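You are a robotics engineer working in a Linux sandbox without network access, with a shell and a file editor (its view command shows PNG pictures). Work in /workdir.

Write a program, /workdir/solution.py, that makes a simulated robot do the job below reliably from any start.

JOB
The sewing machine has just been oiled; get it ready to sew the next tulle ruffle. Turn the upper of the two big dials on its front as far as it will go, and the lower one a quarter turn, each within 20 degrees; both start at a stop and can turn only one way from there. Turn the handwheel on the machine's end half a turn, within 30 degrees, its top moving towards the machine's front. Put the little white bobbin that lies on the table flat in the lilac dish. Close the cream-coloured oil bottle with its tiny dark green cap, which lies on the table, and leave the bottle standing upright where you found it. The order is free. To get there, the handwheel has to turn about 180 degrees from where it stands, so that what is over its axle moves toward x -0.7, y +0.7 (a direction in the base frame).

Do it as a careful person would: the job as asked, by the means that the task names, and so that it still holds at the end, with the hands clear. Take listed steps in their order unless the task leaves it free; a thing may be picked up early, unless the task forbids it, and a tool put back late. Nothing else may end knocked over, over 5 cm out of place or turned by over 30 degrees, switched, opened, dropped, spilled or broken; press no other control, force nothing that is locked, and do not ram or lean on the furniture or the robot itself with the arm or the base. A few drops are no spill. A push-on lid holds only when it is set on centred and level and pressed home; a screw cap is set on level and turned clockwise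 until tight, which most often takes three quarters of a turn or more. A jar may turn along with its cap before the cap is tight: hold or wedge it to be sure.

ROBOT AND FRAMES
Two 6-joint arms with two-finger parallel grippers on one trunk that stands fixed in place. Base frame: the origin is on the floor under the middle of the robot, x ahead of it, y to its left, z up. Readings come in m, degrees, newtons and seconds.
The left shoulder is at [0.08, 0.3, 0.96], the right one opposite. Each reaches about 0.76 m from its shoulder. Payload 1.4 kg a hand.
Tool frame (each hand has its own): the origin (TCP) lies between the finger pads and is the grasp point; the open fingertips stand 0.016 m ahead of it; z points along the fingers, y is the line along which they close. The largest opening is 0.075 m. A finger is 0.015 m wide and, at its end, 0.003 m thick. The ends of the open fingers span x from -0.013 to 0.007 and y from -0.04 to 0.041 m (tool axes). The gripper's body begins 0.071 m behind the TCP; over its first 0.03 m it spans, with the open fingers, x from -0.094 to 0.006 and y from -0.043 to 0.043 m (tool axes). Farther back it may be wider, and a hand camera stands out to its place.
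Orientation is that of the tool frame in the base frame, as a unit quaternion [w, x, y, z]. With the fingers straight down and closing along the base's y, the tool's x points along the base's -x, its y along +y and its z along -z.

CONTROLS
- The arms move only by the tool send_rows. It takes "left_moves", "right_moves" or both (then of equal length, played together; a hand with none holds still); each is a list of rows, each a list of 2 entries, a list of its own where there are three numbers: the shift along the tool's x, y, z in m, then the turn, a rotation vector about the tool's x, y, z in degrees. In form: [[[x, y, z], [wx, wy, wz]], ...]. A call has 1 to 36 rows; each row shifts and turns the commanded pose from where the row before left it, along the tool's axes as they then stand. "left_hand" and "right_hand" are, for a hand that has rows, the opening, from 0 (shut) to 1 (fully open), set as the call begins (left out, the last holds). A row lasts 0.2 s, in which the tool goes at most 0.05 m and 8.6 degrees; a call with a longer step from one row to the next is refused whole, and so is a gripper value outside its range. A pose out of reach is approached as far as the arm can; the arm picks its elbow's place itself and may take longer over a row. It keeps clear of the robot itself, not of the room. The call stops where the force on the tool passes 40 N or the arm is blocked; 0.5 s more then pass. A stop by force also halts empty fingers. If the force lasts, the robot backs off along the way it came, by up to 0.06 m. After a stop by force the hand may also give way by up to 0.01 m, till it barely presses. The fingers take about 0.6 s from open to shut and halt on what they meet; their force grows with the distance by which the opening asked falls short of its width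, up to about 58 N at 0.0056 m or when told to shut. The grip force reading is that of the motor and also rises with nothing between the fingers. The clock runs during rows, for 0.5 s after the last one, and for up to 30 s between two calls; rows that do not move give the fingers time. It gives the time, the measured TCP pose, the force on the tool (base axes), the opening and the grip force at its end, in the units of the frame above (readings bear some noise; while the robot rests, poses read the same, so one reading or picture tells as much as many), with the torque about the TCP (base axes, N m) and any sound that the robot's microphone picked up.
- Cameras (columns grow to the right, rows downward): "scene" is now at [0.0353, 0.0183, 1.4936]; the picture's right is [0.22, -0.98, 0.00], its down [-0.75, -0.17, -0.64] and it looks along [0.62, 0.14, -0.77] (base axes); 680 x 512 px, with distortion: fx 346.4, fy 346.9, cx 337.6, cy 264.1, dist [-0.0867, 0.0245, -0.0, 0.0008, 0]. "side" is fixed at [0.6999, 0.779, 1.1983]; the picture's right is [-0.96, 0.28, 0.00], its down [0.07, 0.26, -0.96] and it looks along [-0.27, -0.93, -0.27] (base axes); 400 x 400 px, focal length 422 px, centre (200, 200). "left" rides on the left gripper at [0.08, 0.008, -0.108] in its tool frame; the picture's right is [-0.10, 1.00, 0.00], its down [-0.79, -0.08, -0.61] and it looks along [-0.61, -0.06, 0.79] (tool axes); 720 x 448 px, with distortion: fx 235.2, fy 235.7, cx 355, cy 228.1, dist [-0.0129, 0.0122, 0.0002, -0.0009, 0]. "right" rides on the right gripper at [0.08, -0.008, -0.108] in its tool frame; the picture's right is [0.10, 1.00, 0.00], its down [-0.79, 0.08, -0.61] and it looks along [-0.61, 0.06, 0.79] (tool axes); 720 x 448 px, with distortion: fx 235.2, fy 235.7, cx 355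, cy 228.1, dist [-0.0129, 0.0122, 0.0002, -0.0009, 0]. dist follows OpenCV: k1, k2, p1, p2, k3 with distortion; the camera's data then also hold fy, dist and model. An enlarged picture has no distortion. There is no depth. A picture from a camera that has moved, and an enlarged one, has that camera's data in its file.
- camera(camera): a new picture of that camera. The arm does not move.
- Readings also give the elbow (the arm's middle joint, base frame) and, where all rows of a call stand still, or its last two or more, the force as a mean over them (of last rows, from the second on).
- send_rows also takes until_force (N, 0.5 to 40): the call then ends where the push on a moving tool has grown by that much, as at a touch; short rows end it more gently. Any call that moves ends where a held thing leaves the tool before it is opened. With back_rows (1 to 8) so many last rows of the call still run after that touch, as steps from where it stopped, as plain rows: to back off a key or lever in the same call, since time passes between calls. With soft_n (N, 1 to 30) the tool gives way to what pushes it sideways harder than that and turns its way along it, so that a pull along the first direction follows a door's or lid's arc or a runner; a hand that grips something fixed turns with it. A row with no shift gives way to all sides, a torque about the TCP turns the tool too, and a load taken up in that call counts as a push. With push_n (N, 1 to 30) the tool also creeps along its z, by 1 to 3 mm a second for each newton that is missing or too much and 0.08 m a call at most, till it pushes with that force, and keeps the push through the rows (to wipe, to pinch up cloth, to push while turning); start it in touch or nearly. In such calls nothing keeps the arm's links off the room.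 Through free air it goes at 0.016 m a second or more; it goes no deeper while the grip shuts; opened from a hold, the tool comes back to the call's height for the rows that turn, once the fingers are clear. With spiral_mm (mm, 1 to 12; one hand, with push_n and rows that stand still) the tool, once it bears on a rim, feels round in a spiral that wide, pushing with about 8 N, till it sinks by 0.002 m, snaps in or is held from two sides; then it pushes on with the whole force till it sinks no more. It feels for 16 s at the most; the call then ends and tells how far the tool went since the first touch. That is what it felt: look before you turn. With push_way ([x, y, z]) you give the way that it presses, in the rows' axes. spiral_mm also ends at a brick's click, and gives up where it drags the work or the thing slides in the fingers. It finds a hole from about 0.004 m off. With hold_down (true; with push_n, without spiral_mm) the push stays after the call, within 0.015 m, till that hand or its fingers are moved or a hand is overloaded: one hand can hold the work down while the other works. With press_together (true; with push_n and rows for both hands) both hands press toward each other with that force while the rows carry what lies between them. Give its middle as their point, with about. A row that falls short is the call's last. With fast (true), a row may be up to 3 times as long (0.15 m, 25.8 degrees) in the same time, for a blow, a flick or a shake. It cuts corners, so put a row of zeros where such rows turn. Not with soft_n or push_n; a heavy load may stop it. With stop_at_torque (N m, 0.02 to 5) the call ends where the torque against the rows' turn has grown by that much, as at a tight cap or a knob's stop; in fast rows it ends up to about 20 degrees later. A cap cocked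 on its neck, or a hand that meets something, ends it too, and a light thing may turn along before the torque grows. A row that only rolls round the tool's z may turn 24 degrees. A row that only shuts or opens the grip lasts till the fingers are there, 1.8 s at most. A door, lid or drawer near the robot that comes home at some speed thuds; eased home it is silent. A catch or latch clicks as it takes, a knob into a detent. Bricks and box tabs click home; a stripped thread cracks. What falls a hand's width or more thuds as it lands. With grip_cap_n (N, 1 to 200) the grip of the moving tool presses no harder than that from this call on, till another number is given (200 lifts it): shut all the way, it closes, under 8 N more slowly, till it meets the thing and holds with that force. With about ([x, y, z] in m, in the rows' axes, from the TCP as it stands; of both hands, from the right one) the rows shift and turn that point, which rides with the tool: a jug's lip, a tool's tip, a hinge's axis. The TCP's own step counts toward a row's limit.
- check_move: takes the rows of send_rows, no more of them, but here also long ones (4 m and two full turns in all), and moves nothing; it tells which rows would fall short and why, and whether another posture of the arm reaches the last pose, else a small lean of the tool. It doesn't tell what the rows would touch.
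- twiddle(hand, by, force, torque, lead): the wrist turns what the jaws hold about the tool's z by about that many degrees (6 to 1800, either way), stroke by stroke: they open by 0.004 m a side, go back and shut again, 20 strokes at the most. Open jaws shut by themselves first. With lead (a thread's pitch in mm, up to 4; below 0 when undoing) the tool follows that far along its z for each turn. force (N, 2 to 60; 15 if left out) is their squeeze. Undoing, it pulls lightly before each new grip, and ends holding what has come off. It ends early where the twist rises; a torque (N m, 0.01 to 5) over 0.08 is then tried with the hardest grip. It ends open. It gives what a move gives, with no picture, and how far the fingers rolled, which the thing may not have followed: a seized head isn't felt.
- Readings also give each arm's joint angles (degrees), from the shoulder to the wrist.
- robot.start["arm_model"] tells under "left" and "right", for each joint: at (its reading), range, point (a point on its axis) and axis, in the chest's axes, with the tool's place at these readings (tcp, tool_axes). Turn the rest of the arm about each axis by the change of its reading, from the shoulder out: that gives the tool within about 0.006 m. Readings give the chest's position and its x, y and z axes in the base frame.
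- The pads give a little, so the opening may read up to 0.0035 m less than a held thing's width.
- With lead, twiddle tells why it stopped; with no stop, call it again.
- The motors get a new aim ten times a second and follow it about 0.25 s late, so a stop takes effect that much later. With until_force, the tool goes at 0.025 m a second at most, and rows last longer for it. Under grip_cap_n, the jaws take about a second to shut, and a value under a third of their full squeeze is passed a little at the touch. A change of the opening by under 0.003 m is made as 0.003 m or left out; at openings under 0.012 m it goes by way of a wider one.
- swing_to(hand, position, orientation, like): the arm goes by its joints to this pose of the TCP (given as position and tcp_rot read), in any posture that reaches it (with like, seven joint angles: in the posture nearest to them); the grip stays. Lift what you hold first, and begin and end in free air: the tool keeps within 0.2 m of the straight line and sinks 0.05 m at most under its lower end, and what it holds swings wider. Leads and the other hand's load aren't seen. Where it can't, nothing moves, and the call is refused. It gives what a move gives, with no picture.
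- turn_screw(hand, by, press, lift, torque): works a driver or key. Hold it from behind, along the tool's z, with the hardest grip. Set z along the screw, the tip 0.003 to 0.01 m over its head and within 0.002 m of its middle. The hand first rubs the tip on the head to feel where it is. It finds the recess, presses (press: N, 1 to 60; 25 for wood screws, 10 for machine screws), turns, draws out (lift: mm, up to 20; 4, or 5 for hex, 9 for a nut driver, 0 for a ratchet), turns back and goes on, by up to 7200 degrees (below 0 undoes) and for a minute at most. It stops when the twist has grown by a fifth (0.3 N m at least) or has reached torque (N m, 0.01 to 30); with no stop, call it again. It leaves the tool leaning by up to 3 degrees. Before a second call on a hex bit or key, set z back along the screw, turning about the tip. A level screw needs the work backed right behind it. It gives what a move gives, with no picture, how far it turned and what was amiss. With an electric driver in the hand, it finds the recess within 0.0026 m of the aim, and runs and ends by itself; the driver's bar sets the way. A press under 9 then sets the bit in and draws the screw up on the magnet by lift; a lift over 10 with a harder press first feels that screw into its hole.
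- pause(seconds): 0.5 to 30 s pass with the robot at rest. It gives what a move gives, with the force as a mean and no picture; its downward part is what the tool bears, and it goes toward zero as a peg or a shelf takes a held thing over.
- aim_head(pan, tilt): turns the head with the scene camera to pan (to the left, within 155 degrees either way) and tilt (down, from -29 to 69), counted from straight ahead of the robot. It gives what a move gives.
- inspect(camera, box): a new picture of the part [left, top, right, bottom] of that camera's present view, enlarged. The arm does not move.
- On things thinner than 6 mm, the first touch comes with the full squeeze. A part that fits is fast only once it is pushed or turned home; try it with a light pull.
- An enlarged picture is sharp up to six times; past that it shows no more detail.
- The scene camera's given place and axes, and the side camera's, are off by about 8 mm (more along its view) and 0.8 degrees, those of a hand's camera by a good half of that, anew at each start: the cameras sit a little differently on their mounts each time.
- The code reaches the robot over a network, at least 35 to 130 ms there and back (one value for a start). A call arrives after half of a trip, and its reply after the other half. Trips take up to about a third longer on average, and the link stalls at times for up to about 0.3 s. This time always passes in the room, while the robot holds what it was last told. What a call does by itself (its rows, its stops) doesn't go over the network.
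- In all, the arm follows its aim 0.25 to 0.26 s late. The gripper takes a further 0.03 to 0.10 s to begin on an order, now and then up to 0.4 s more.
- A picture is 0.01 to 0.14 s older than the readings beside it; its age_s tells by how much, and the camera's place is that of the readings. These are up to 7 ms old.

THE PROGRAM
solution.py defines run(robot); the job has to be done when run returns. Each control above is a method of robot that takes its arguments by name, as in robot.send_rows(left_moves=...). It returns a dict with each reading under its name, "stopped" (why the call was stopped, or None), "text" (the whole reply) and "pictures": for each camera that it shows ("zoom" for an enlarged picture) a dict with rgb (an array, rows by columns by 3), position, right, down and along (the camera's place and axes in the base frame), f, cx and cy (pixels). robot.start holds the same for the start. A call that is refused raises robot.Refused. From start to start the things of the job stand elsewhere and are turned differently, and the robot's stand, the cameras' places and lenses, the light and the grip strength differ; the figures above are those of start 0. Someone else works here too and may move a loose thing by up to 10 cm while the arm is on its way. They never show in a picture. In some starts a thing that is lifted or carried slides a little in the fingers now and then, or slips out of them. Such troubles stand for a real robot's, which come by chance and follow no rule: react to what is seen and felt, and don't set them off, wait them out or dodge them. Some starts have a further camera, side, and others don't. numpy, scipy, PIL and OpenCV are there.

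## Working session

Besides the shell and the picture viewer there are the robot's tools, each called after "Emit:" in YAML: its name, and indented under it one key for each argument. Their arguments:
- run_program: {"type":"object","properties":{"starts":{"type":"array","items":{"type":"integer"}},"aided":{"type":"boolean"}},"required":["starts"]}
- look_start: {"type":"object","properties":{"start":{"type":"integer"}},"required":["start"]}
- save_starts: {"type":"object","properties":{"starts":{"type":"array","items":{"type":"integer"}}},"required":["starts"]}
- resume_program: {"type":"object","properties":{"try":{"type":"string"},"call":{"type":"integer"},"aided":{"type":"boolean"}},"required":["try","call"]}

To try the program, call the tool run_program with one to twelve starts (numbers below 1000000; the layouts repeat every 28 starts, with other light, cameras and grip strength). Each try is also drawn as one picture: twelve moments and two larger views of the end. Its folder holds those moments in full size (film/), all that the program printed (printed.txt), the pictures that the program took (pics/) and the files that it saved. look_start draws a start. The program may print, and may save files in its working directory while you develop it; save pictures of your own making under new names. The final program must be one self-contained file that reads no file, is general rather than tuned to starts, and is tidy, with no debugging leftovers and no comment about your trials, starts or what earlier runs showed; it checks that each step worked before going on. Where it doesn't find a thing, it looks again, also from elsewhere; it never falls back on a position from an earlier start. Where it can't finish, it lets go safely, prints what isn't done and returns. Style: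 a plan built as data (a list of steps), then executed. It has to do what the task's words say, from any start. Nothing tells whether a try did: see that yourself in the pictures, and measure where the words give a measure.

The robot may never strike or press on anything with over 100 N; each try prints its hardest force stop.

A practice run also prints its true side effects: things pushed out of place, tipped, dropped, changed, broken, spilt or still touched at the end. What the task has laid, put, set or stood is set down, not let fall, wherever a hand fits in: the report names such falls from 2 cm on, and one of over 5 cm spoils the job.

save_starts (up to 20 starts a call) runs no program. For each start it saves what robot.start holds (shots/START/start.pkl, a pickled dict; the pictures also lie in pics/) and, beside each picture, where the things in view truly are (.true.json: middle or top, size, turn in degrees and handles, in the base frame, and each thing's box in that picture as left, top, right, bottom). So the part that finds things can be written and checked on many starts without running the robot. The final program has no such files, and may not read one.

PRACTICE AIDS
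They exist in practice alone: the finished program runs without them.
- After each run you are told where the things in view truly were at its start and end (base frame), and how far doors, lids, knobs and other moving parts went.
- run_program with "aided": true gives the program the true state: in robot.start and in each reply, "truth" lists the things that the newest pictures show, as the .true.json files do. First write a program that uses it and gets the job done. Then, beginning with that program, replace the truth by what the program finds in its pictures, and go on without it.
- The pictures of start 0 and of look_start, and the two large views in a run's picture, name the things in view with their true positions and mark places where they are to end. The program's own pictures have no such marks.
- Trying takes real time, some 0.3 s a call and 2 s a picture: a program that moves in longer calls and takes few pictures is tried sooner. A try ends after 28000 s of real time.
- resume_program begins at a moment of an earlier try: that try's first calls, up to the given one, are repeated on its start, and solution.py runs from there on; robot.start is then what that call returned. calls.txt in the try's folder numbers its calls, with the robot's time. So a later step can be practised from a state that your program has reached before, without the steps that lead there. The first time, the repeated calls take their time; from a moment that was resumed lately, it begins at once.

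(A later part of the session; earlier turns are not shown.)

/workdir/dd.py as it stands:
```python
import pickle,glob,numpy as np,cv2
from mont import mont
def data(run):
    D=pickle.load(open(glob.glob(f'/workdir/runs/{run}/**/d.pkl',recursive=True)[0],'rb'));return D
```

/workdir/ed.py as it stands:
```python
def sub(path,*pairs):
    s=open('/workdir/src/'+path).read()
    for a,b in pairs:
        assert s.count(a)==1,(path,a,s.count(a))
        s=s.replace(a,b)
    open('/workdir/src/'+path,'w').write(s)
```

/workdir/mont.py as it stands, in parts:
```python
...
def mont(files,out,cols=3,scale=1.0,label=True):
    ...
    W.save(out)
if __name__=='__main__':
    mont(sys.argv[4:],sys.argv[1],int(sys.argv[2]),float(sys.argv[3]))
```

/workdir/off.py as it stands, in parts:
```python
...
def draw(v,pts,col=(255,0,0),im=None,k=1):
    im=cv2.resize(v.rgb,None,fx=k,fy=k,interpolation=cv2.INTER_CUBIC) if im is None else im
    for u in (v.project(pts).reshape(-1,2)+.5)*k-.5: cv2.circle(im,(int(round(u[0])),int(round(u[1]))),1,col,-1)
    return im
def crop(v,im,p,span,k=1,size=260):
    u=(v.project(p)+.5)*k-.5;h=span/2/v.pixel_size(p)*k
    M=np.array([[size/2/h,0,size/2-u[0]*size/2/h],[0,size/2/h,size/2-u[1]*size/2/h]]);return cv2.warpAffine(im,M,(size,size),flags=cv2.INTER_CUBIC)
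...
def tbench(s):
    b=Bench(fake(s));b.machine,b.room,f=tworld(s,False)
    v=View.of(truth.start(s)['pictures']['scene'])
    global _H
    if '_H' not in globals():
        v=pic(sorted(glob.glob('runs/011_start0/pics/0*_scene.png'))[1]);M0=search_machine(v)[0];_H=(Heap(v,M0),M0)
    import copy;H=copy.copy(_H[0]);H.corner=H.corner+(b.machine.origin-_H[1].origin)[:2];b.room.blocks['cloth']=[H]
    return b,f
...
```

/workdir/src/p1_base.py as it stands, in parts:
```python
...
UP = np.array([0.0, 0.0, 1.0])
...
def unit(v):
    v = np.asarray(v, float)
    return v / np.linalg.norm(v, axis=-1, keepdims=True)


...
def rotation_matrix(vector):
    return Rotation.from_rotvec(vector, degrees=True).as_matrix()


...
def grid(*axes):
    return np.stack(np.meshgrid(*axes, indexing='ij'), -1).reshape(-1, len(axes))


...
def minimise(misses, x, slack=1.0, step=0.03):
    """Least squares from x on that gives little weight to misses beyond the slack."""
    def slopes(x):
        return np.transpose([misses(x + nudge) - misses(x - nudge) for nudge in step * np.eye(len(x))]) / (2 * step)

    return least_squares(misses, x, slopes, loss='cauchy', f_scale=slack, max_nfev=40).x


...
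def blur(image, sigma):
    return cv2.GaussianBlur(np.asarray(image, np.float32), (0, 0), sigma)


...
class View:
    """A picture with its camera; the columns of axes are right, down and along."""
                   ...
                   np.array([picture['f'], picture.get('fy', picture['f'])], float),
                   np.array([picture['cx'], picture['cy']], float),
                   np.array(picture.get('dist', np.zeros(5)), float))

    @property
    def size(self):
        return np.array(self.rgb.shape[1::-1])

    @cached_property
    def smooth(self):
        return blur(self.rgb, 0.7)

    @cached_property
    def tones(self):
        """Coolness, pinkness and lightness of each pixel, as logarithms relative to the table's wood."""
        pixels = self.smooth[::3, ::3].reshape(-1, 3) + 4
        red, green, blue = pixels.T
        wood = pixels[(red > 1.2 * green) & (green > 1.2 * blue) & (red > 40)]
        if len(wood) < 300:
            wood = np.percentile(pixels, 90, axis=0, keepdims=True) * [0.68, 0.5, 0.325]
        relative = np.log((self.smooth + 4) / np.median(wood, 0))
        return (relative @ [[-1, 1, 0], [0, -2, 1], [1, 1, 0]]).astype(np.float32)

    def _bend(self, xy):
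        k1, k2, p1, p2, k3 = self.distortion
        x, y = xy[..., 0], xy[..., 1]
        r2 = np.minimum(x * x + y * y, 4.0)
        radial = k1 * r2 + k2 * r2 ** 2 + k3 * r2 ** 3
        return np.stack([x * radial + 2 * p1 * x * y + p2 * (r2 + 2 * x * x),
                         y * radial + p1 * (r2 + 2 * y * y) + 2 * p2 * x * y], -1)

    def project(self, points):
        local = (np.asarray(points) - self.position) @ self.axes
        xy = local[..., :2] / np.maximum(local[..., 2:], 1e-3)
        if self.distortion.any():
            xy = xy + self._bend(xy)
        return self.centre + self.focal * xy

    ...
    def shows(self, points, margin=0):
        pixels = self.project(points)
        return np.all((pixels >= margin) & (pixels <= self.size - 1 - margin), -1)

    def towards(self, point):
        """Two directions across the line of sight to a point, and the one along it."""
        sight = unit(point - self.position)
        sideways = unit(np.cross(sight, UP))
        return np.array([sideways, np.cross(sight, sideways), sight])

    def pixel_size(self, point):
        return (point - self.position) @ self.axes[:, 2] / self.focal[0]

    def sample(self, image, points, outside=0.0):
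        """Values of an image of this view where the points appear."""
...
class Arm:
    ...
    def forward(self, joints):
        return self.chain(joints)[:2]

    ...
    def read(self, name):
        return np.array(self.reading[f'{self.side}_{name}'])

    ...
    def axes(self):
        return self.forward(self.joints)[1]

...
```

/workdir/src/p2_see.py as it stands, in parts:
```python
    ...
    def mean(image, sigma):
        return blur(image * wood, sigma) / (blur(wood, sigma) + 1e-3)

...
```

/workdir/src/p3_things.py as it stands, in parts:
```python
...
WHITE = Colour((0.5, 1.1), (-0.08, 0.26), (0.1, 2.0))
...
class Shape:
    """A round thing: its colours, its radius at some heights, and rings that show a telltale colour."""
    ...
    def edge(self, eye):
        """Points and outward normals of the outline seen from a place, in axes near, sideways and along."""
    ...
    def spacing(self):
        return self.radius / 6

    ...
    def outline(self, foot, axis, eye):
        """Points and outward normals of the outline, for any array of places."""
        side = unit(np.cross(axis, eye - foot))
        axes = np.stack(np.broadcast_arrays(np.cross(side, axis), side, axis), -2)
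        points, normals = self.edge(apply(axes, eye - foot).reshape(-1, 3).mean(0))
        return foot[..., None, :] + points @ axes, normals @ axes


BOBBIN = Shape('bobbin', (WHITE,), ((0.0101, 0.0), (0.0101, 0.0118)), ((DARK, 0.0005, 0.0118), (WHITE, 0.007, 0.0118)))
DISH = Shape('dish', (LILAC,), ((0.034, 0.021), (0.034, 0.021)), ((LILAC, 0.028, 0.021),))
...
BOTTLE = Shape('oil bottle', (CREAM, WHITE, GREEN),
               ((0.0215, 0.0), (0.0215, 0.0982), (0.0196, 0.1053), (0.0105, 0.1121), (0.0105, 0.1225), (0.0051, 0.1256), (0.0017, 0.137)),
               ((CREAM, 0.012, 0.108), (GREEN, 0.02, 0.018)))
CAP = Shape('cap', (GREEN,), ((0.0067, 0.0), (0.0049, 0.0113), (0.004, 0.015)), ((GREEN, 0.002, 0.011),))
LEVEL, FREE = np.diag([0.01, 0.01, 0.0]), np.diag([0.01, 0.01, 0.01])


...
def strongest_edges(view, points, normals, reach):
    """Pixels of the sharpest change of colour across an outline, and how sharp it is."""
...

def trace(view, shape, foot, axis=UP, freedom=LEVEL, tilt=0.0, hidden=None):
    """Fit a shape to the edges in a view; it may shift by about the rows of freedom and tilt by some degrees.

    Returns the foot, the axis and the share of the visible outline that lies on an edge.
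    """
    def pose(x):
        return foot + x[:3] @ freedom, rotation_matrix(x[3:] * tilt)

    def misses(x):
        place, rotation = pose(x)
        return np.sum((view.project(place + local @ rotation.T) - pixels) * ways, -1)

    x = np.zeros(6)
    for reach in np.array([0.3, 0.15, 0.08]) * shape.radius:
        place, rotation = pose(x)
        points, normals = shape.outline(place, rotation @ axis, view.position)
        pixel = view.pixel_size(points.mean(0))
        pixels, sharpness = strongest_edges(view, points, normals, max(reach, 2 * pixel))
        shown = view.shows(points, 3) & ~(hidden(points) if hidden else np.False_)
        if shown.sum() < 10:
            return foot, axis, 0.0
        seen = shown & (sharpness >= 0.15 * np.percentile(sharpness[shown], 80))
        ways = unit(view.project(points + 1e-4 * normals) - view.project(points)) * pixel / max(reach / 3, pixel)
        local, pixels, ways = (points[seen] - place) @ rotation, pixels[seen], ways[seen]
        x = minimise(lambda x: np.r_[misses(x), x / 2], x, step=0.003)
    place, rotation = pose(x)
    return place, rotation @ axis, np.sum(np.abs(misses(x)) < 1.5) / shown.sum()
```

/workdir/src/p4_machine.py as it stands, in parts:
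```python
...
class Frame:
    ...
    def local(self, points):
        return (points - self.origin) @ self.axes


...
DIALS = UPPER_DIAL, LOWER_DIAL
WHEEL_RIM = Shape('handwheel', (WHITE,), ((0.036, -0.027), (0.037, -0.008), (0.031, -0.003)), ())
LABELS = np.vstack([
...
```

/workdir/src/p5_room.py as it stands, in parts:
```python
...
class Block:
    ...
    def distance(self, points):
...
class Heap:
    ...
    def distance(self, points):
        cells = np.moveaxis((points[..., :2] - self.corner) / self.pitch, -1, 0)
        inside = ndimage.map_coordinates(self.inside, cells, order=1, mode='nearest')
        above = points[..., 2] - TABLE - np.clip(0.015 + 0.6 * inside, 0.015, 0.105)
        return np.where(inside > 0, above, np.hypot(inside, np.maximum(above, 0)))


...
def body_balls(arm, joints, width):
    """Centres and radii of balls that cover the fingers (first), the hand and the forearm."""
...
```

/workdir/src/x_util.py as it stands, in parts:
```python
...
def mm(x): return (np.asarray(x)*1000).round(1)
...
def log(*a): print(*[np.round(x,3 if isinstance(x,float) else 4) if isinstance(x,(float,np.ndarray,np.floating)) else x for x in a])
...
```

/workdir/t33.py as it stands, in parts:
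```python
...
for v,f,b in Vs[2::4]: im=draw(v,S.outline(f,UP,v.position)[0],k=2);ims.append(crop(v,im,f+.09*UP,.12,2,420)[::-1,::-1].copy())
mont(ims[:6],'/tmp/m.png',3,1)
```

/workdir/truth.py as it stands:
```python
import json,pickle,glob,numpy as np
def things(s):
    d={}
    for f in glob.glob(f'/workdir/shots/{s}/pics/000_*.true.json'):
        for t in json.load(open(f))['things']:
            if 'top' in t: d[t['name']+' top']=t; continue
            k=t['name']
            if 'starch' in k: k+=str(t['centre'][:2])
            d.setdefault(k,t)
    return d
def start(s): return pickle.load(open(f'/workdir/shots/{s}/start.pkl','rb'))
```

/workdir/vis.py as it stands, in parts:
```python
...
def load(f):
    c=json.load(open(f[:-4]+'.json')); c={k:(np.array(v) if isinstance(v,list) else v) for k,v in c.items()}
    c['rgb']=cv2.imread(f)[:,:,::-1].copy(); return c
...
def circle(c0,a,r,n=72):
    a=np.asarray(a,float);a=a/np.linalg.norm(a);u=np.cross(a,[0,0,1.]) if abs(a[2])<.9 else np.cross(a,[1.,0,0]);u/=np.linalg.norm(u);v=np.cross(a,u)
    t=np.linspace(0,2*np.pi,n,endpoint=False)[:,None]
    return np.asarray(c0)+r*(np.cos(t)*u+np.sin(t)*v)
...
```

Emit:
run_program:
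  starts: [5]
  aided: true

```text
start 5: the program ran to its end; ended at 220 s after 112 calls; force stops 0; side effects: none; picture: runs/021_start5/film.png
truly, at the start (base frame, m): stitch length dial middle [0.666, 0.138, 0.971], turned to 0.0 degrees (shut 0.0, open 180.0); stitch pattern dial middle [0.664, 0.137, 0.873], turned to 0.0 degrees (shut 0.0, open 180.0); handwheel middle [0.663, 0.024, 0.964], turned to 0.0 degrees (shut 0.0, open 360.0); wound bobbin middle [0.322, 0.037, 0.756], turned -128.0 degrees; lilac dish top [0.238, 0.144, 0.754], turned 122.0 degrees; machine oil bottle middle [0.396, -0.091, 0.818], turned 149.0 degrees; starch spray bottle middle [0.521, -0.136, 0.865], turned 173.0 degrees; gathered tulle ruffle middle [0.575, 0.373, 0.78], its own corners [[0.48, 0.344, 0.751], [0.609, 0.463, 0.786], [0.616, 0.47, 0.812], [0.499, 0.363, 0.816]], 44% lying open; starch spray trigger middle [0.524, -0.115, 0.94], turned to -0.0 degrees (shut 0.0, open 22.0); lilac dish middle [0.238, 0.144, 0.761], turned 122.0 degrees; starch spray bottle middle [0.603, -0.134, 0.865], turned 177.0 degrees; starch spray trigger middle [0.604, -0.112, 0.94], turned to -0.0 degrees (shut 0.0, open 22.0); flowered saucer middle [0.533, 0.064, 0.764], turned -135.0 degrees; oil bottle cap middle [0.559, -0.049, 0.757], turned -135.0 degrees; power switch middle [0.64, 0.063, 0.861], turned to 14.0 degrees (shut -14.0, open 14.0); bobbin winder middle [0.676, 0.085, 1.029], slid to 0.0 (shut 0.0, open 0.008)
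truly, at the end (base frame, m): stitch length dial middle [0.666, 0.138, 0.971], turned to 179.7 degrees (shut 0.0, open 180.0); stitch pattern dial middle [0.664, 0.137, 0.873], turned to 87.4 degrees (shut 0.0, open 180.0); handwheel middle [0.663, 0.024, 0.964], turned to 180.9 degrees (shut 0.0, open 360.0); wound bobbin middle [0.322, 0.037, 0.756], turned -128.0 degrees; lilac dish top [0.238, 0.144, 0.754], turned 122.0 degrees; machine oil bottle middle [0.396, -0.091, 0.818], turned 149.0 degrees; power switch middle [0.64, 0.063, 0.861], turned to 14.0 degrees (shut -14.0, open 14.0); bobbin winder middle [0.676, 0.085, 1.029], slid to 0.0 (shut 0.0, open 0.008); winder shaft middle [0.684, 0.076, 1.03], turned to 0.0 degrees (shut 0.0, open 360.0); starch spray trigger middle [0.604, -0.112, 0.94], turned to -0.0 degrees (shut 0.0, open 22.0); starch spray trigger middle [0.524, -0.115, 0.94], turned to -0.0 degrees (shut 0.0, open 22.0); starch spray bottle middle [0.603, -0.134, 0.865], turned 177.0 degrees; thread spool middle [0.766, 0.09, 1.052], turned -135.0 degrees; flowered saucer middle [0.533, 0.064, 0.764], turned -135.0 degrees; oil bottle cap middle [0.559, -0.049, 0.757], turned -135.0 degrees; starch spray bottle middle [0.521, -0.136, 0.865], turned 173.0 degrees
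truly, parts that move: stitch length dial turns from 0 (shut) to 180 (open) degrees: 0 at the start, 0 to 179.7 on the way, 179.7 at the end; stitch pattern dial turns from 0 (shut) to 180 (open) degrees: 0 at the start, 0 to 89.6 on the way, 87.4 at the end; handwheel turns from 0 (shut) to 360 (open) degrees: 0 at the start, 0 to 180.9 on the way, 180.9 at the end; starch spray trigger turns from 0 (shut) to 22 (open) degrees: -0 at the start, -0 to -0 on the way, -0 at the end; starch spray trigger turns from 0 (shut) to 22 (open) degrees: -0 at the start, -0 to -0 on the way, -0 at the end; power switch turns from -14 (shut) to 14 (open) degrees: 14 at the start, 14 to 14 on the way, 14 at the end; bobbin winder slides from 0 (shut) to 8 (open) mm: 0 at the start, 0 to 0 on the way, 0 at the end; winder shaft turns from 0 (shut) to 360 (open) degrees: -0 at the start, -0 to -0 on the way, 0 at the end
 5.4] 0.812 01_wheel
handwheel left 157.5 70.0
wheel [ 2.1 -6.  -8.6] 0.844 02_wheel
 in [-2.1 -5.3 -0.3] [-0.1 -1.2  0.6]
 grip 0.072 [-2.3 -6.6  0.2] [ 2.9 -4.7  2.7]
 turned 70.0 65.29 0.072 -0.032
handwheel left 157.5 70.0
wheel [3.2 1.1 2.6] 0.781 03_wheel
 in [-1.7 -5.9  0.3] [-9.4  5.1 -2.6]
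 grip 0.073 [-1.6 -6.6  0.3] [-9.5  5.7  0.1]
 turned 70.0 64.563 0.073 -0.067
handwheel left 132.0 40.0
wheel [-10.6   1.9  -1. ] 0.812 04_wheel
 in [-2.9 -5.  -0.9] [-7.4  5.5 -0.4]
 grip 0.074 [-2.7 -5.7 -0.8] [-9.2  6.3  0.1]
 turned 40.0 36.19 0.074 -0.082
turn the handwheel half a turn: the left arm has no clear way
turn the handwheel half a turn: the left arm has no clear way
turn the handwheel half a turn: the left arm has no clear way
turn the handwheel half a turn: the left arm has no clear way
lay the bobbin in the dish: the left arm has no clear way
lay the bobbin in the dish: the left arm has no clear way
lay the bobbin in the dish: the left arm has no clear way
lay the bobbin in the dish: the left arm has no clear way
lay the bobbin in the dish: the left arm has no clear way
close the oil bottle: the left arm has no clear way
close the oil bottle: the left arm has no clear way
close the oil bottle: the left arm has no clear way
close the oil bottle: the left arm has no clear way
close the oil bottle: the left arm has no clear way
turn the upper dial as far as it will go: the left arm has no clear way
turn the upper dial as far as it will go: the left arm has no clear way
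turn the upper dial as far as it will go: the left arm has no clear way
turn the lower dial a quarter turn: the left arm has no clear way
turn the lower dial a quarter turn: the left arm has no clear way
turn the lower dial a quarter turn: the left arm has no clear way
turn the handwheel half a turn: the left arm has no clear way
turn the handwheel half a turn: the left arm has no clear way
turn the handwheel half a turn: the left arm has no clear way
lay the bobbin in the dish: the left arm has no clear way
lay the bobbin in the dish: the left arm has no clear way
lay the bobbin in the dish: the left arm has no clear way
close the oil bottle: the left arm has no clear way
close the oil bottle: the left arm has no clear way
close the oil bottle: the left arm has no clear way
Not done: turn the upper dial as far as it will go.
Not done: turn the lower dial a quarter turn.
Not done: turn the handwheel half a turn.
Not done: lay the bobbin in the dish.
Not done: close the oil bottle.
```

```bash
cd /workdir && head -32 runs/021_start5/printed.txt | cut -c1-170; cat > sv.py <<'E'
import sys
exec(open('/workdir/off.py').read())
SH={s.name.replace(' ','_'):s for s in(CAP,BOBBIN,DISH,BOTTLE)};SH['wheel']=WHEEL_RIM
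def K(run,k):
    f=sorted(glob.glob(f'/workdir/runs/{run}*/{k}*.pkl'))[0];n,d=list(pickle.load(open(f,'rb')).items())[0];return n,View(**d['view']),d
if __name__=='__main__':
  ims=[]
  for a in sys.argv[3:]:
    r,ks=a.split(':')
    for k in ks.split(','):
        n,v,d=K(r,k.zfill(2));S=SH.get(n[3:]);im=v.rgb.copy();f=d.get('foot',d.get('seen'))
        if S and f is not None:
            for u in v.project(S.outline(f,d['axis'],v.position)[0]): cv2.circle(im,(int(u[0]+.5),int(u[1]+.5)),2,(255,0,0),-1)
        if v.axes[2,1]>0: im=im[::-1,::-1].copy()
        z=float(sys.argv[2])/max(im.shape);im=cv2.resize(im,None,fx=z,fy=z,interpolation=cv2.INTER_AREA);cv2.putText(im,n,(3,12),0,.4,(255,255,0));ims.append(im)
  mont(ims,'/tmp/m.png',int(sys.argv[1]),1)
E
python sv.py 5 300 021_start5:0,1,2,3,4
cat > t38.py <<'E'
exec(open('off.py').read())
L=pickle.load(open('runs/021_start5/log.pkl','rb'));b,f=tbench(5);A=b.arms[0]
q=L[-1][4];print(q.round(1),A.forward(q)[0],b.machine.local(A.forward(q)[0]))
c,r=body_balls(A,q,.075)
for n,B in b.room.blocks.items():
    g=np.min([x.distance(c) for x in B],0)-r;print(n,mm(g.min()),g.argmin(),end='; ')
E
python t38.py
```

```text
mount [ 0.0019  0.     -0.0027]
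mount [0.0061 0.0017 0.0037]
machine 0.355 [0.9746 1.     0.9298]
read [  0. 359.] [0.9915 1.     0.9474]
spot saucer [0.538  0.0642 0.75  ] 0.82 0.588
spot dish [0.2402 0.1427 0.75  ] 0.518 0.944
spot oil bottle [ 0.4026 -0.0933  0.75  ] 0.873 0.875
panel [0.87 1.   0.96] [ 9.5 -9.8 -2.9] [-1.1  1.3 -1.4]
panel [0.86 1.   0.95] [-0.3  0.   0.4] [0.1 0.2 0.1]
upper dial left 200.0 100.0
 in [ 0.1  2.1 -0.1] [-3.8  1.7  0.8]
 grip 0.056 [-0.6 -3.5 -0.2] [-5.8  1.4  1.9]
SOUND {} ['heard: click']
 turned 100.0 101.153 0.056 -0.042
upper dial left 194.0 94.0
 in [-1.   1.7  0.7] [-3.9  1.2  0.3]
 grip 0.057 [-0.4 -3.7  1. ] [-4.5  1.2  1.7]
 turned 94.0 81.488 0.057 -0.014
read [178. 359.] [0.9831 0.9565 0.9474]
read [178. 359.] [0.9915 0.9565 0.9474]
panel [0.86 1.   0.95] [ 0.1  2.6 -1.7] [-0.3 -0.1  0.1]
lower dial left 161.667 90.0
 in [-1.7  0.  -6.2] [-15.    4.8   5.8]
 grip 0.008 [-1.3  0.3 -4.7] [-11.1   4.5   4.5]
SOUND {} ['heard: click']
 turned 90.0 92.054 0.008 -0.169
read [179.  86.] [0.9915 0.9565 1.    ]
read handwheel 355.0 0.9068 00_read
wheel [ 5.9 13.7  5.4] 0.812 01_wheel
handwheel left 157.5 70.0
wheel [ 2.1 -6.  -8.6] 0.844 02_wheel
 in [-2.1 -5.3 -0.3] [-0.1 -1.2  0.6]
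[ 42.9  55.6  87.4 -61.4 137.9 -89.6] [0.5923 0.0141 0.972 ] [0.043  0.0711 0.972 ]
table 153.9 16; stand 196.1 40; machine 56.6 0; upper dial 106.2 1; lower dial 105.0 0; handwheel 27.5 0; sprays 1.7 28; saucer 125.9 16; dish 196.9 38; oil bottle 52.8 32; cloth 210.6 36; 
```

View /tmp/m.png

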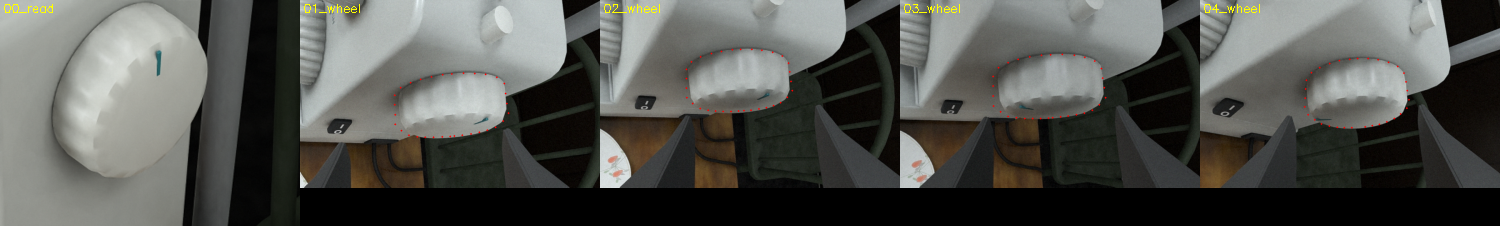

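```bash
cd /workdir && cat > t39.py <<'E'
exec(open('sv.py').read().split("if __name__")[0])
ims=[]
for k in('01','02','03','04'):
    n,v,d=K('021_start5',k);im=draw(v,WHEEL_RIM.outline(d['seen'],d['axis'],v.position)[0],k=2);c=crop(v,im,d['seen']-.015*d['axis'],.105,2,640)[::-1,::-1]
    ims.append(np.clip((c[110:530].astype(float)-40)*1.7,0,255).astype(np.uint8))
mont(ims,'/tmp/m.png',2,1)
E
python t39.py
```

```text
(no output)
```

View /tmp/m.png

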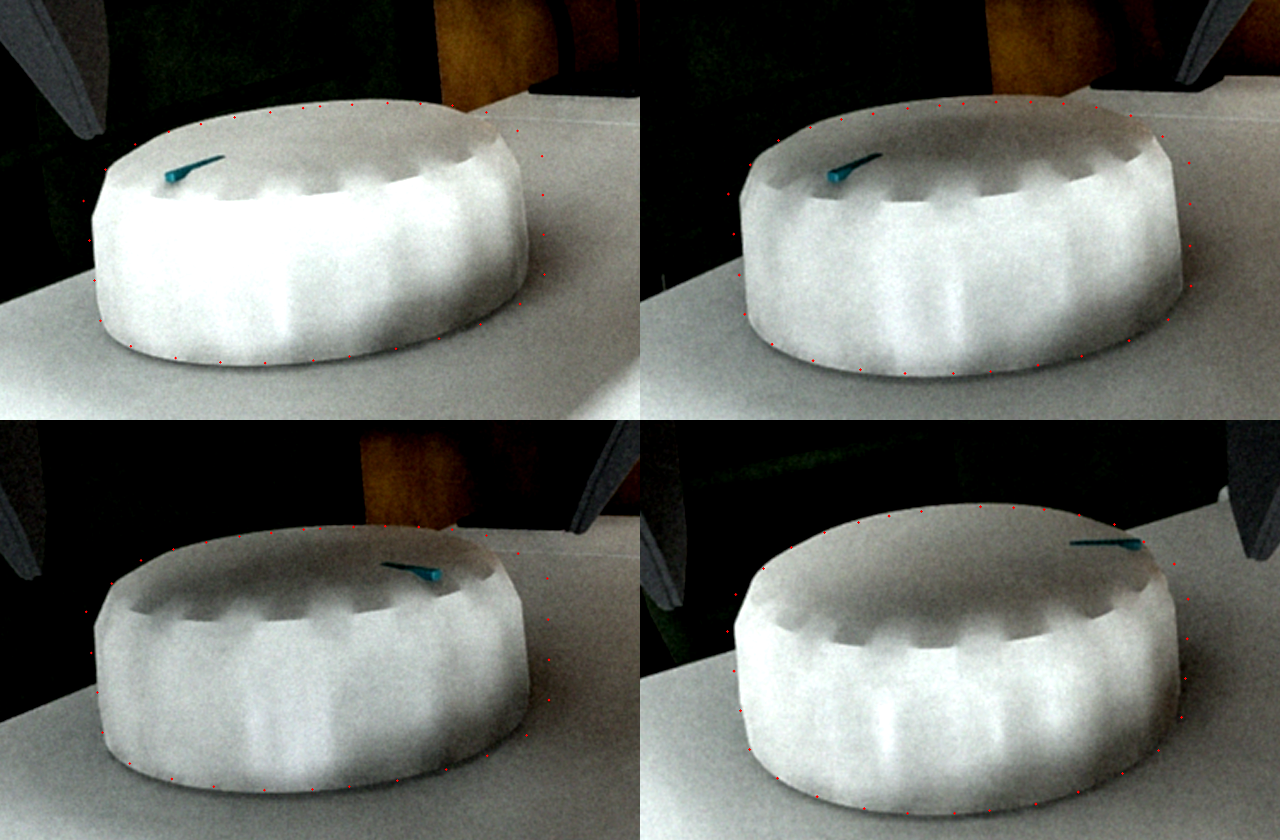

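```bash
cd /workdir && cat > t40.py <<'E'
exec(open('sv.py').read().split("if __name__")[0])
print(truth.things(5)['handwheel'])
Shape.spacing=.002
def mk(x): return Shape('w',(WHITE,),((x[0]/1e3,x[1]/1e3),(.037,x[2]/1e3),(x[3]/1e3,-.002),(x[4]/1e3,x[5]/1e3)),())
Vs=[[v,d['seen']+.012*unit(d['seen']-v.position),d['axis'],d['seen']] for n,v,d in(K('021_start5',k) for k in('01','02','03','04'))]
x=np.array([36.5,-29,-8,33.5,15,-1.])
def cost(x):
    S=mk(x);o=[]
    for v,f,a,_ in Vs:
        P,N=S.outline(f,a,v.position);px,sharp=strongest_edges(v,P,N,.002)
        o.append(np.minimum(np.linalg.norm(px-v.project(P),axis=1)*v.pixel_size(f)*1000,1).mean())
    return np.mean(o)
for it,st in enumerate((1,1,.6,.4,.6,.3,.2,.4,.2,.1)):
    for e in Vs: e[1],e[2],sh=trace(e[0],mk(x),e[1],e[2],FREE,3)
    c=cost(x)
    for k in range(len(x)):
        for s in(st,-st):
            while True:
                y=x.copy();y[k]+=s;cy=cost(y)
                if cy<c-1e-4 and y[5]>-2: x,c=y,cy
                else: break
print(x.round(1),c);ims=[]
for v,f,a,f0 in Vs:
    print(mm(f-f0),a,trace(v,mk(x),f,a,FREE,3)[2]);im=draw(v,mk(x).outline(f,a,v.position)[0],k=2);c=crop(v,im,f-.015*a,.105,2,640)[::-1,::-1]
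    ims.append(np.clip((c[110:530].astype(float)-20)*1.4,0,255).astype(np.uint8))
mont(ims,'/tmp/m.png',2,1)
E
python t40.py
```

```text
{'name': 'handwheel', 'centre': [0.663, 0.024, 0.964], 'handles': [[0.663, 0.023, 0.964]], 'moves': 'turns', 'axis': [-0.71, -0.71, 0.0], 'pivot': [0.673, 0.034, 0.964], 'now': 0.0, 'shut_open': [0.0, 360.0], 'box': [344, 177, 370, 211]}
[ 36.2 -28.1 -11.7  32.2  15.   -1. ] 0.3336883785001543
[ 7.7 -3.8 -7.1] [-0.712  -0.7021  0.0099] 0.9489795918367347
[ 3.7 -1.7 -4.7] [-0.7043 -0.7096  0.0191] 0.94
[ 7.  -3.1 -6.6] [-0.7065 -0.7076  0.0132] 0.9693877551020408
[ 5.1 -1.6 -2.8] [-0.7121 -0.702  -0.0113] 0.8921568627450981
```

View /tmp/m.png

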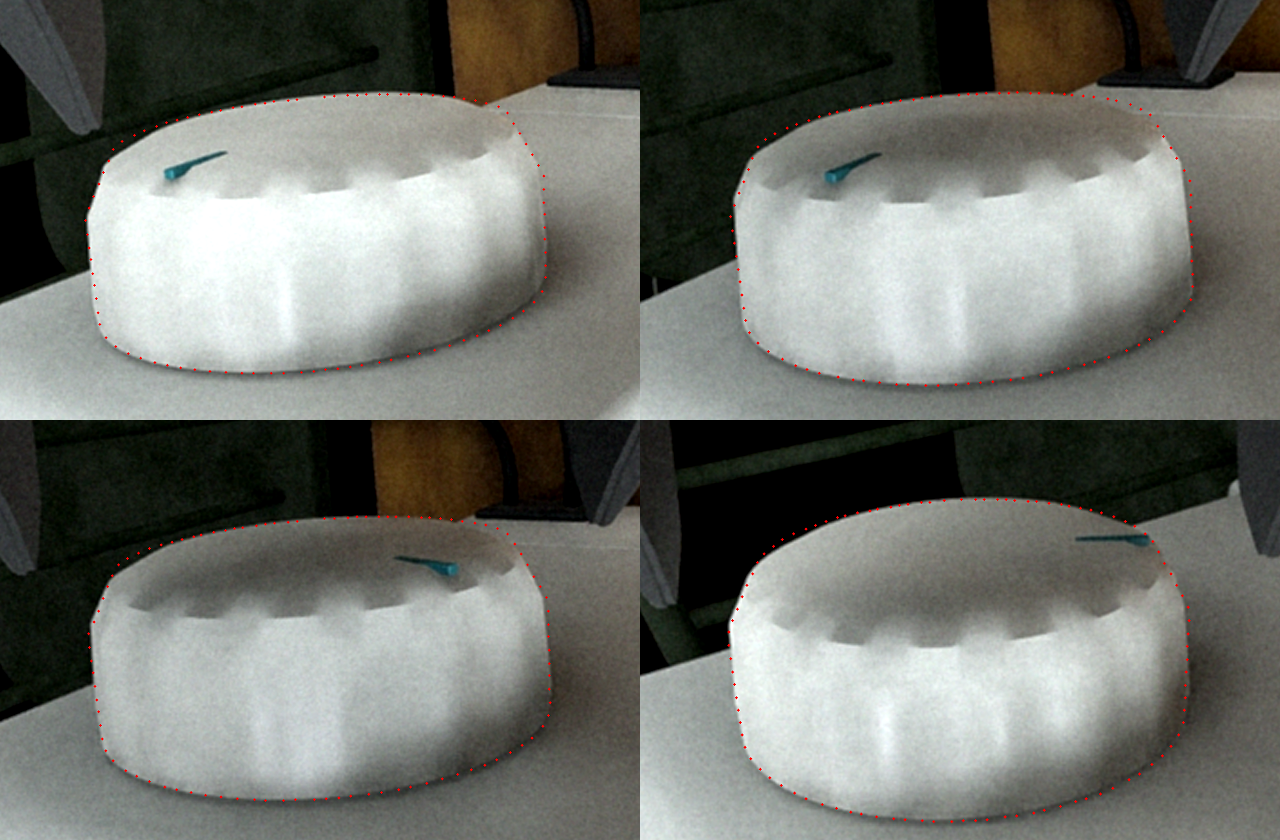

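```bash
cd /workdir && python - <<'E'
s=open('t40.py').read()
s=s.replace("((x[0]/1e3,x[1]/1e3),(.037,x[2]/1e3),(x[3]/1e3,-.002),(x[4]/1e3,x[5]/1e3))","((x[0]/1e3,-.029),(.037,x[2]/1e3),(x[3]/1e3,x[1]/1e3),(x[4]/1e3,x[5]/1e3))")
s=s.replace("[36.5,-29,-8,33.5,15,-1.]","[36.5,-5,-11,34,18,-1.5]").replace("y[5]>-2","y[5]>y[1]")
open('t40.py','w').write(s)
E
python t40.py | tail -5
```

```text
[ 36.5  -5.  -14.   32.7  13.9  -1.5] 0.4176261920569807
[ 5.8 -4.7 -6.3] [-0.7274 -0.6851  0.0383] 0.9387755102040817
[-5.8 -0.2  6.9] [-0.695  -0.7184  0.0302] 0.9285714285714286
[ 5.4 -4.2 -6.1] [-0.7204 -0.6922  0.043 ] 0.9693877551020408
[ 3.2 -2.6 -2.3] [-0.7302 -0.6831  0.0117] 0.8725490196078431
```

View /tmp/m.png

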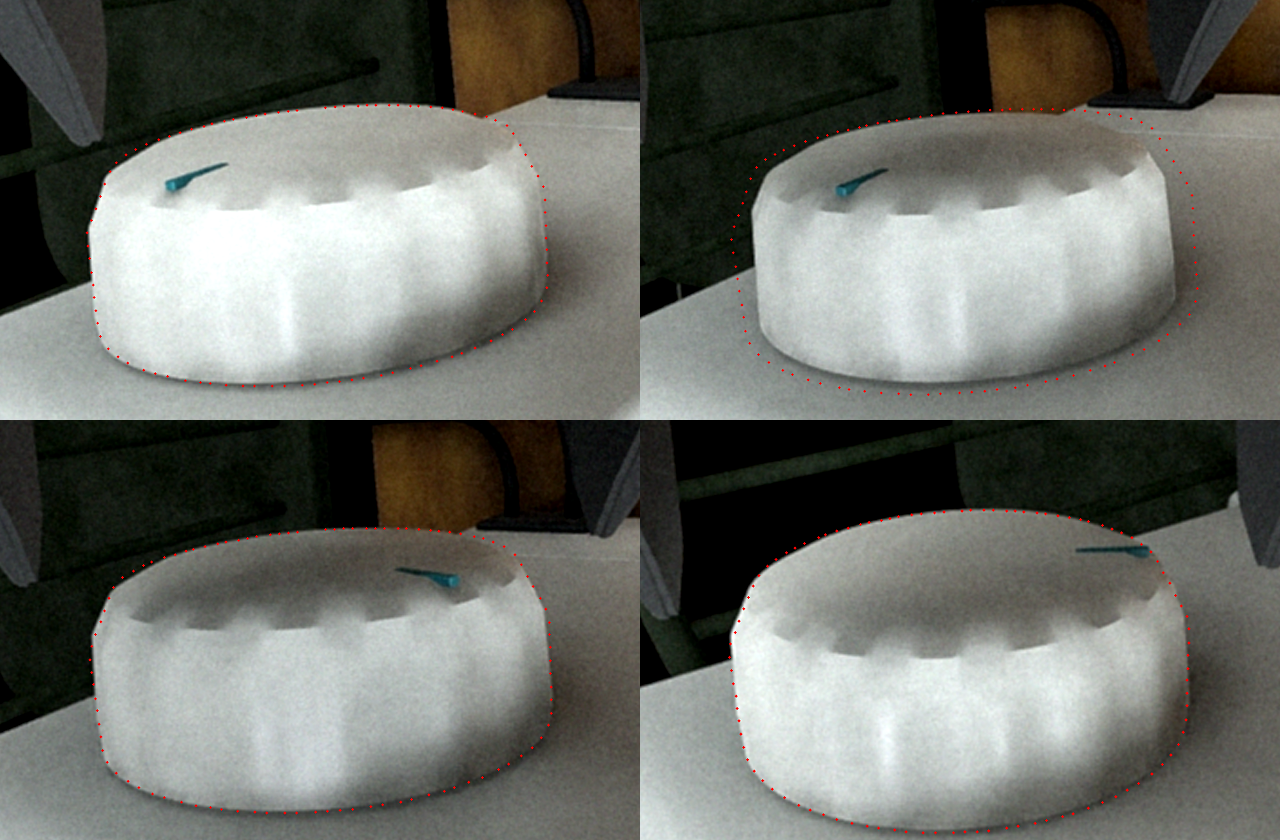

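```bash
cd /workdir && python - <<'E'
from ed import sub
sub('p1_base.py',("    def _bend(self, xy):",'''    @cached_property
    def edges(self):
        """Sharp edges as unit vectors at twice the angle of their normals; soft shading and grain give little."""
        down, right = np.gradient(blur(self.rgb, 1.0) - blur(self.rgb, 3.0), axis=(0, 1))
        power = np.sum(right ** 2 + down ** 2, -1, keepdims=True)
        return np.stack([right ** 2 - down ** 2, 2 * right * down], -1).sum(2) / (power + 4 * np.median(power) + 0.05)

    def _bend(self, xy):'''))
s=open('src/p3_things.py').read()
s=s[:s.index("def trace(")]+'''def align(view, shape, foot, axis, freedom, hidden):
    """Try all places within the freedom for the one where the most of a shape's outline lies on edges."""
    points, normals = shape.outline(foot, axis, view.position)
    shown = view.shows(points, 3) & ~hidden(points)
    if shown.sum() < 10:
        return foot
    points, pixels = points[shown], view.project(points[shown])
    right, down = unit(view.project(points + 1e-4 * normals[shown]) - pixels).T
    pitch = max(0.04 * shape.radius / view.pixel_size(points.mean(0)), 1.5)
    counts = [round(np.abs(view.project(points + way) - pixels).max() / pitch) for way in freedom]
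    shifts = grid(*(np.arange(-count, count + 1) / max(count, 1) for count in counts)) @ freedom
    edges = view.sample(blur(view.edges, pitch / 2), points + shifts[:, None])
    return foot + shifts[(edges[..., 0] @ (right ** 2 - down ** 2) + edges[..., 1] @ (2 * right * down)).argmax()]


def trace(view, shape, foot, freedom, axis=UP, tilt=0.0, hidden=lambda points: np.False_):
    """Fit a shape to the edges in a view; it may shift by up to the rows of freedom and tilt by some degrees.

    Returns the foot, the axis and the share of the visible outline that lies on an edge.
    """
    foot, pivot = align(view, shape, foot, axis, freedom, hidden), 1.6 * shape.middle * axis

    def pose(x):
        rotation = rotation_matrix(x[3:] * tilt)
        return foot + x[:3] @ freedom + pivot - rotation @ pivot, rotation

    def misses(x):
        place, rotation = pose(x)
        return np.sum((view.project(place + local @ rotation.T) - pixels) * ways, -1)

    x = np.zeros(6)
    for reach in np.array([0.08, 0.05, 0.05]) * shape.radius:
        place, rotation = pose(x)
        points, normals = shape.outline(place, rotation @ axis, view.position)
        shown = view.shows(points, 3) & ~hidden(points)
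        if shown.sum() < 10:
            return foot, axis, 0.0
        pixel = view.pixel_size(points[shown].mean(0))
        pixels, sharpness = strongest_edges(view, points, normals, max(reach, 3 * pixel))
        seen = shown & (sharpness >= 0.08 * np.percentile(sharpness[shown], 80))
        ways = unit(view.project(points + 1e-4 * normals) - view.project(points)) * pixel / max(reach / 3, pixel)
        local, pixels, ways = (points[seen] - place) @ rotation, pixels[seen], ways[seen]
        x = minimise(lambda x: np.r_[misses(x), x / 2], x, step=0.003)
    place, rotation = pose(x)
    return place, rotation @ axis, np.sum(np.abs(misses(x)) < 1) / shown.sum()
'''
s=s.replace("LEVEL, FREE = np.diag([0.01, 0.01, 0.0]), np.diag([0.01, 0.01, 0.01])\n","").replace("self.radius / 6","self.radius / 8")
open('src/p3_things.py','w').write(s)
sub('p4_machine.py',("((0.036, -0.027), (0.037, -0.008), (0.031, -0.003))","((0.0365, -0.029), (0.037, -0.013), (0.033, -0.005), (0.014, -0.0015))"))
E
cat > t41.py <<'E'
exec(open('sv.py').read().split("if __name__")[0])
ims=[];rng=np.random.default_rng(0)
for k in('01','02','03','04'):
    n,v,d=K('021_start5',k);o=[];t=time.time()
    for i in range(5):
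        f0=d['seen']+rng.normal(0,.006,3);f,a,sh=trace(v,WHEEL_RIM,f0,v.towards(f0)*[[.02],[.02],[.025]],d['axis'],3);o.append(np.r_[mm(f-d['seen']),round(sh,2)])
    print(*o,round(time.time()-t,1))
    im=draw(v,WHEEL_RIM.outline(f,a,v.position)[0],k=2);ims.append(crop(v,im,f-.015*a,.105,2,420)[::-1,::-1].copy())
    f0=f+[0,0,.05];print('   wrong',trace(v,WHEEL_RIM,f0,v.towards(f0)*[[.01],[.01],[.025]],d['axis'],3)[2])
mont(ims,'/tmp/m.png',4,.8)
E
python t41.py
```

```text
[ 6.7 -5.2 -7.2  0.9] [ 1.   -2.4  -2.6   0.76] [ 6.7 -5.2 -7.2  0.9] [ 6.7 -5.2 -7.2  0.9] [ 5.9  -4.7  -6.5   0.83] 0.5
   wrong 0.46153846153846156
[-7.9   0.9   5.2   0.71] [ 2.8  -3.1  -4.7   0.81] [ 2.7  -2.6  -4.9   0.83] [-8.2   1.    5.5   0.71] [ 2.7  -2.6  -5.    0.83] 0.5
   wrong 0.4523809523809524
[ 5.8  -4.5  -6.4   0.83] [ 5.7  -4.5  -6.4   0.83] [ 5.8  -4.4  -6.5   0.81] [ 5.8  -4.5  -6.4   0.83] [ 5.7  -4.5  -6.4   0.83] 0.5
   wrong 0.625
[ 3.3  -2.6  -2.5   0.91] [ 3.3  -2.6  -2.5   0.91] [ 3.3  -2.6  -2.5   0.91] [ 3.3  -2.5  -2.5   0.91] [ 3.3  -2.6  -2.5   0.91] 0.5
   wrong 0.4090909090909091
```

View /tmp/m.png

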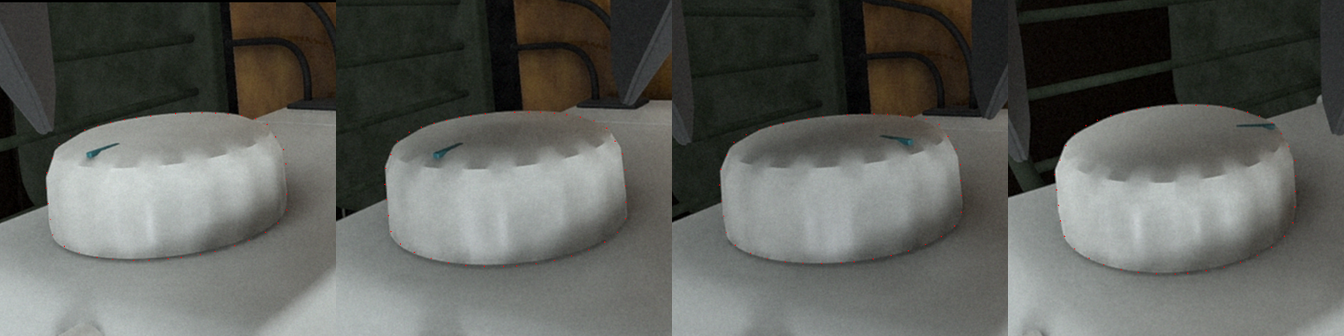

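```bash
cd /workdir && cat > t42.py <<'E'
exec(open('sv.py').read().split("if __name__")[0])
rng=np.random.default_rng(0);n,v,d=K('021_start5','02');ims=[]
rng.normal(0,1,15)
for i in range(5):
    f0=d['seen']+rng.normal(0,.006,3);W=v.towards(f0)*[[.02],[.02],[.025]];f1=align(v,WHEEL_RIM,f0,d['axis'],W,lambda p:np.False_);f,a,sh=trace(v,WHEEL_RIM,f0,W,d['axis'],3)
    print(mm(f1-d['seen']),mm(f-d['seen']),a,sh)
    if i<2:
        P,N=WHEEL_RIM.outline(f,a,v.position);im=draw(v,P,k=2);px,s=strongest_edges(v,P,N,.00185)
        for u in px: cv2.circle(im,(int(u[0]*2+1),int(u[1]*2+1)),2,(0,255,0),-1)
        ims.append(crop(v,im,f-.015*a,.105,2,600)[::-1,::-1].copy())
mont(ims,'/tmp/m.png',2,1)
E
python t42.py
```

```text
[-6.3  0.7  3.2] [-7.9  0.9  5.2] [-0.6735 -0.7392  0.0078] 0.7142857142857143
[-1.  -1.8 -0.8] [ 2.8 -3.1 -4.7] [-0.7162 -0.6961  0.05  ] 0.8095238095238095
[ 1.6 -2.1 -3.4] [ 2.7 -2.6 -4.9] [-0.729  -0.6833  0.0415] 0.8333333333333334
[-6.4  0.6  3.1] [-8.2  1.   5.5] [-0.6703 -0.742   0.0068] 0.7142857142857143
[ 1.3 -2.3 -2.3] [ 2.7 -2.6 -5. ] [-0.7297 -0.6826  0.0413] 0.8333333333333334
```

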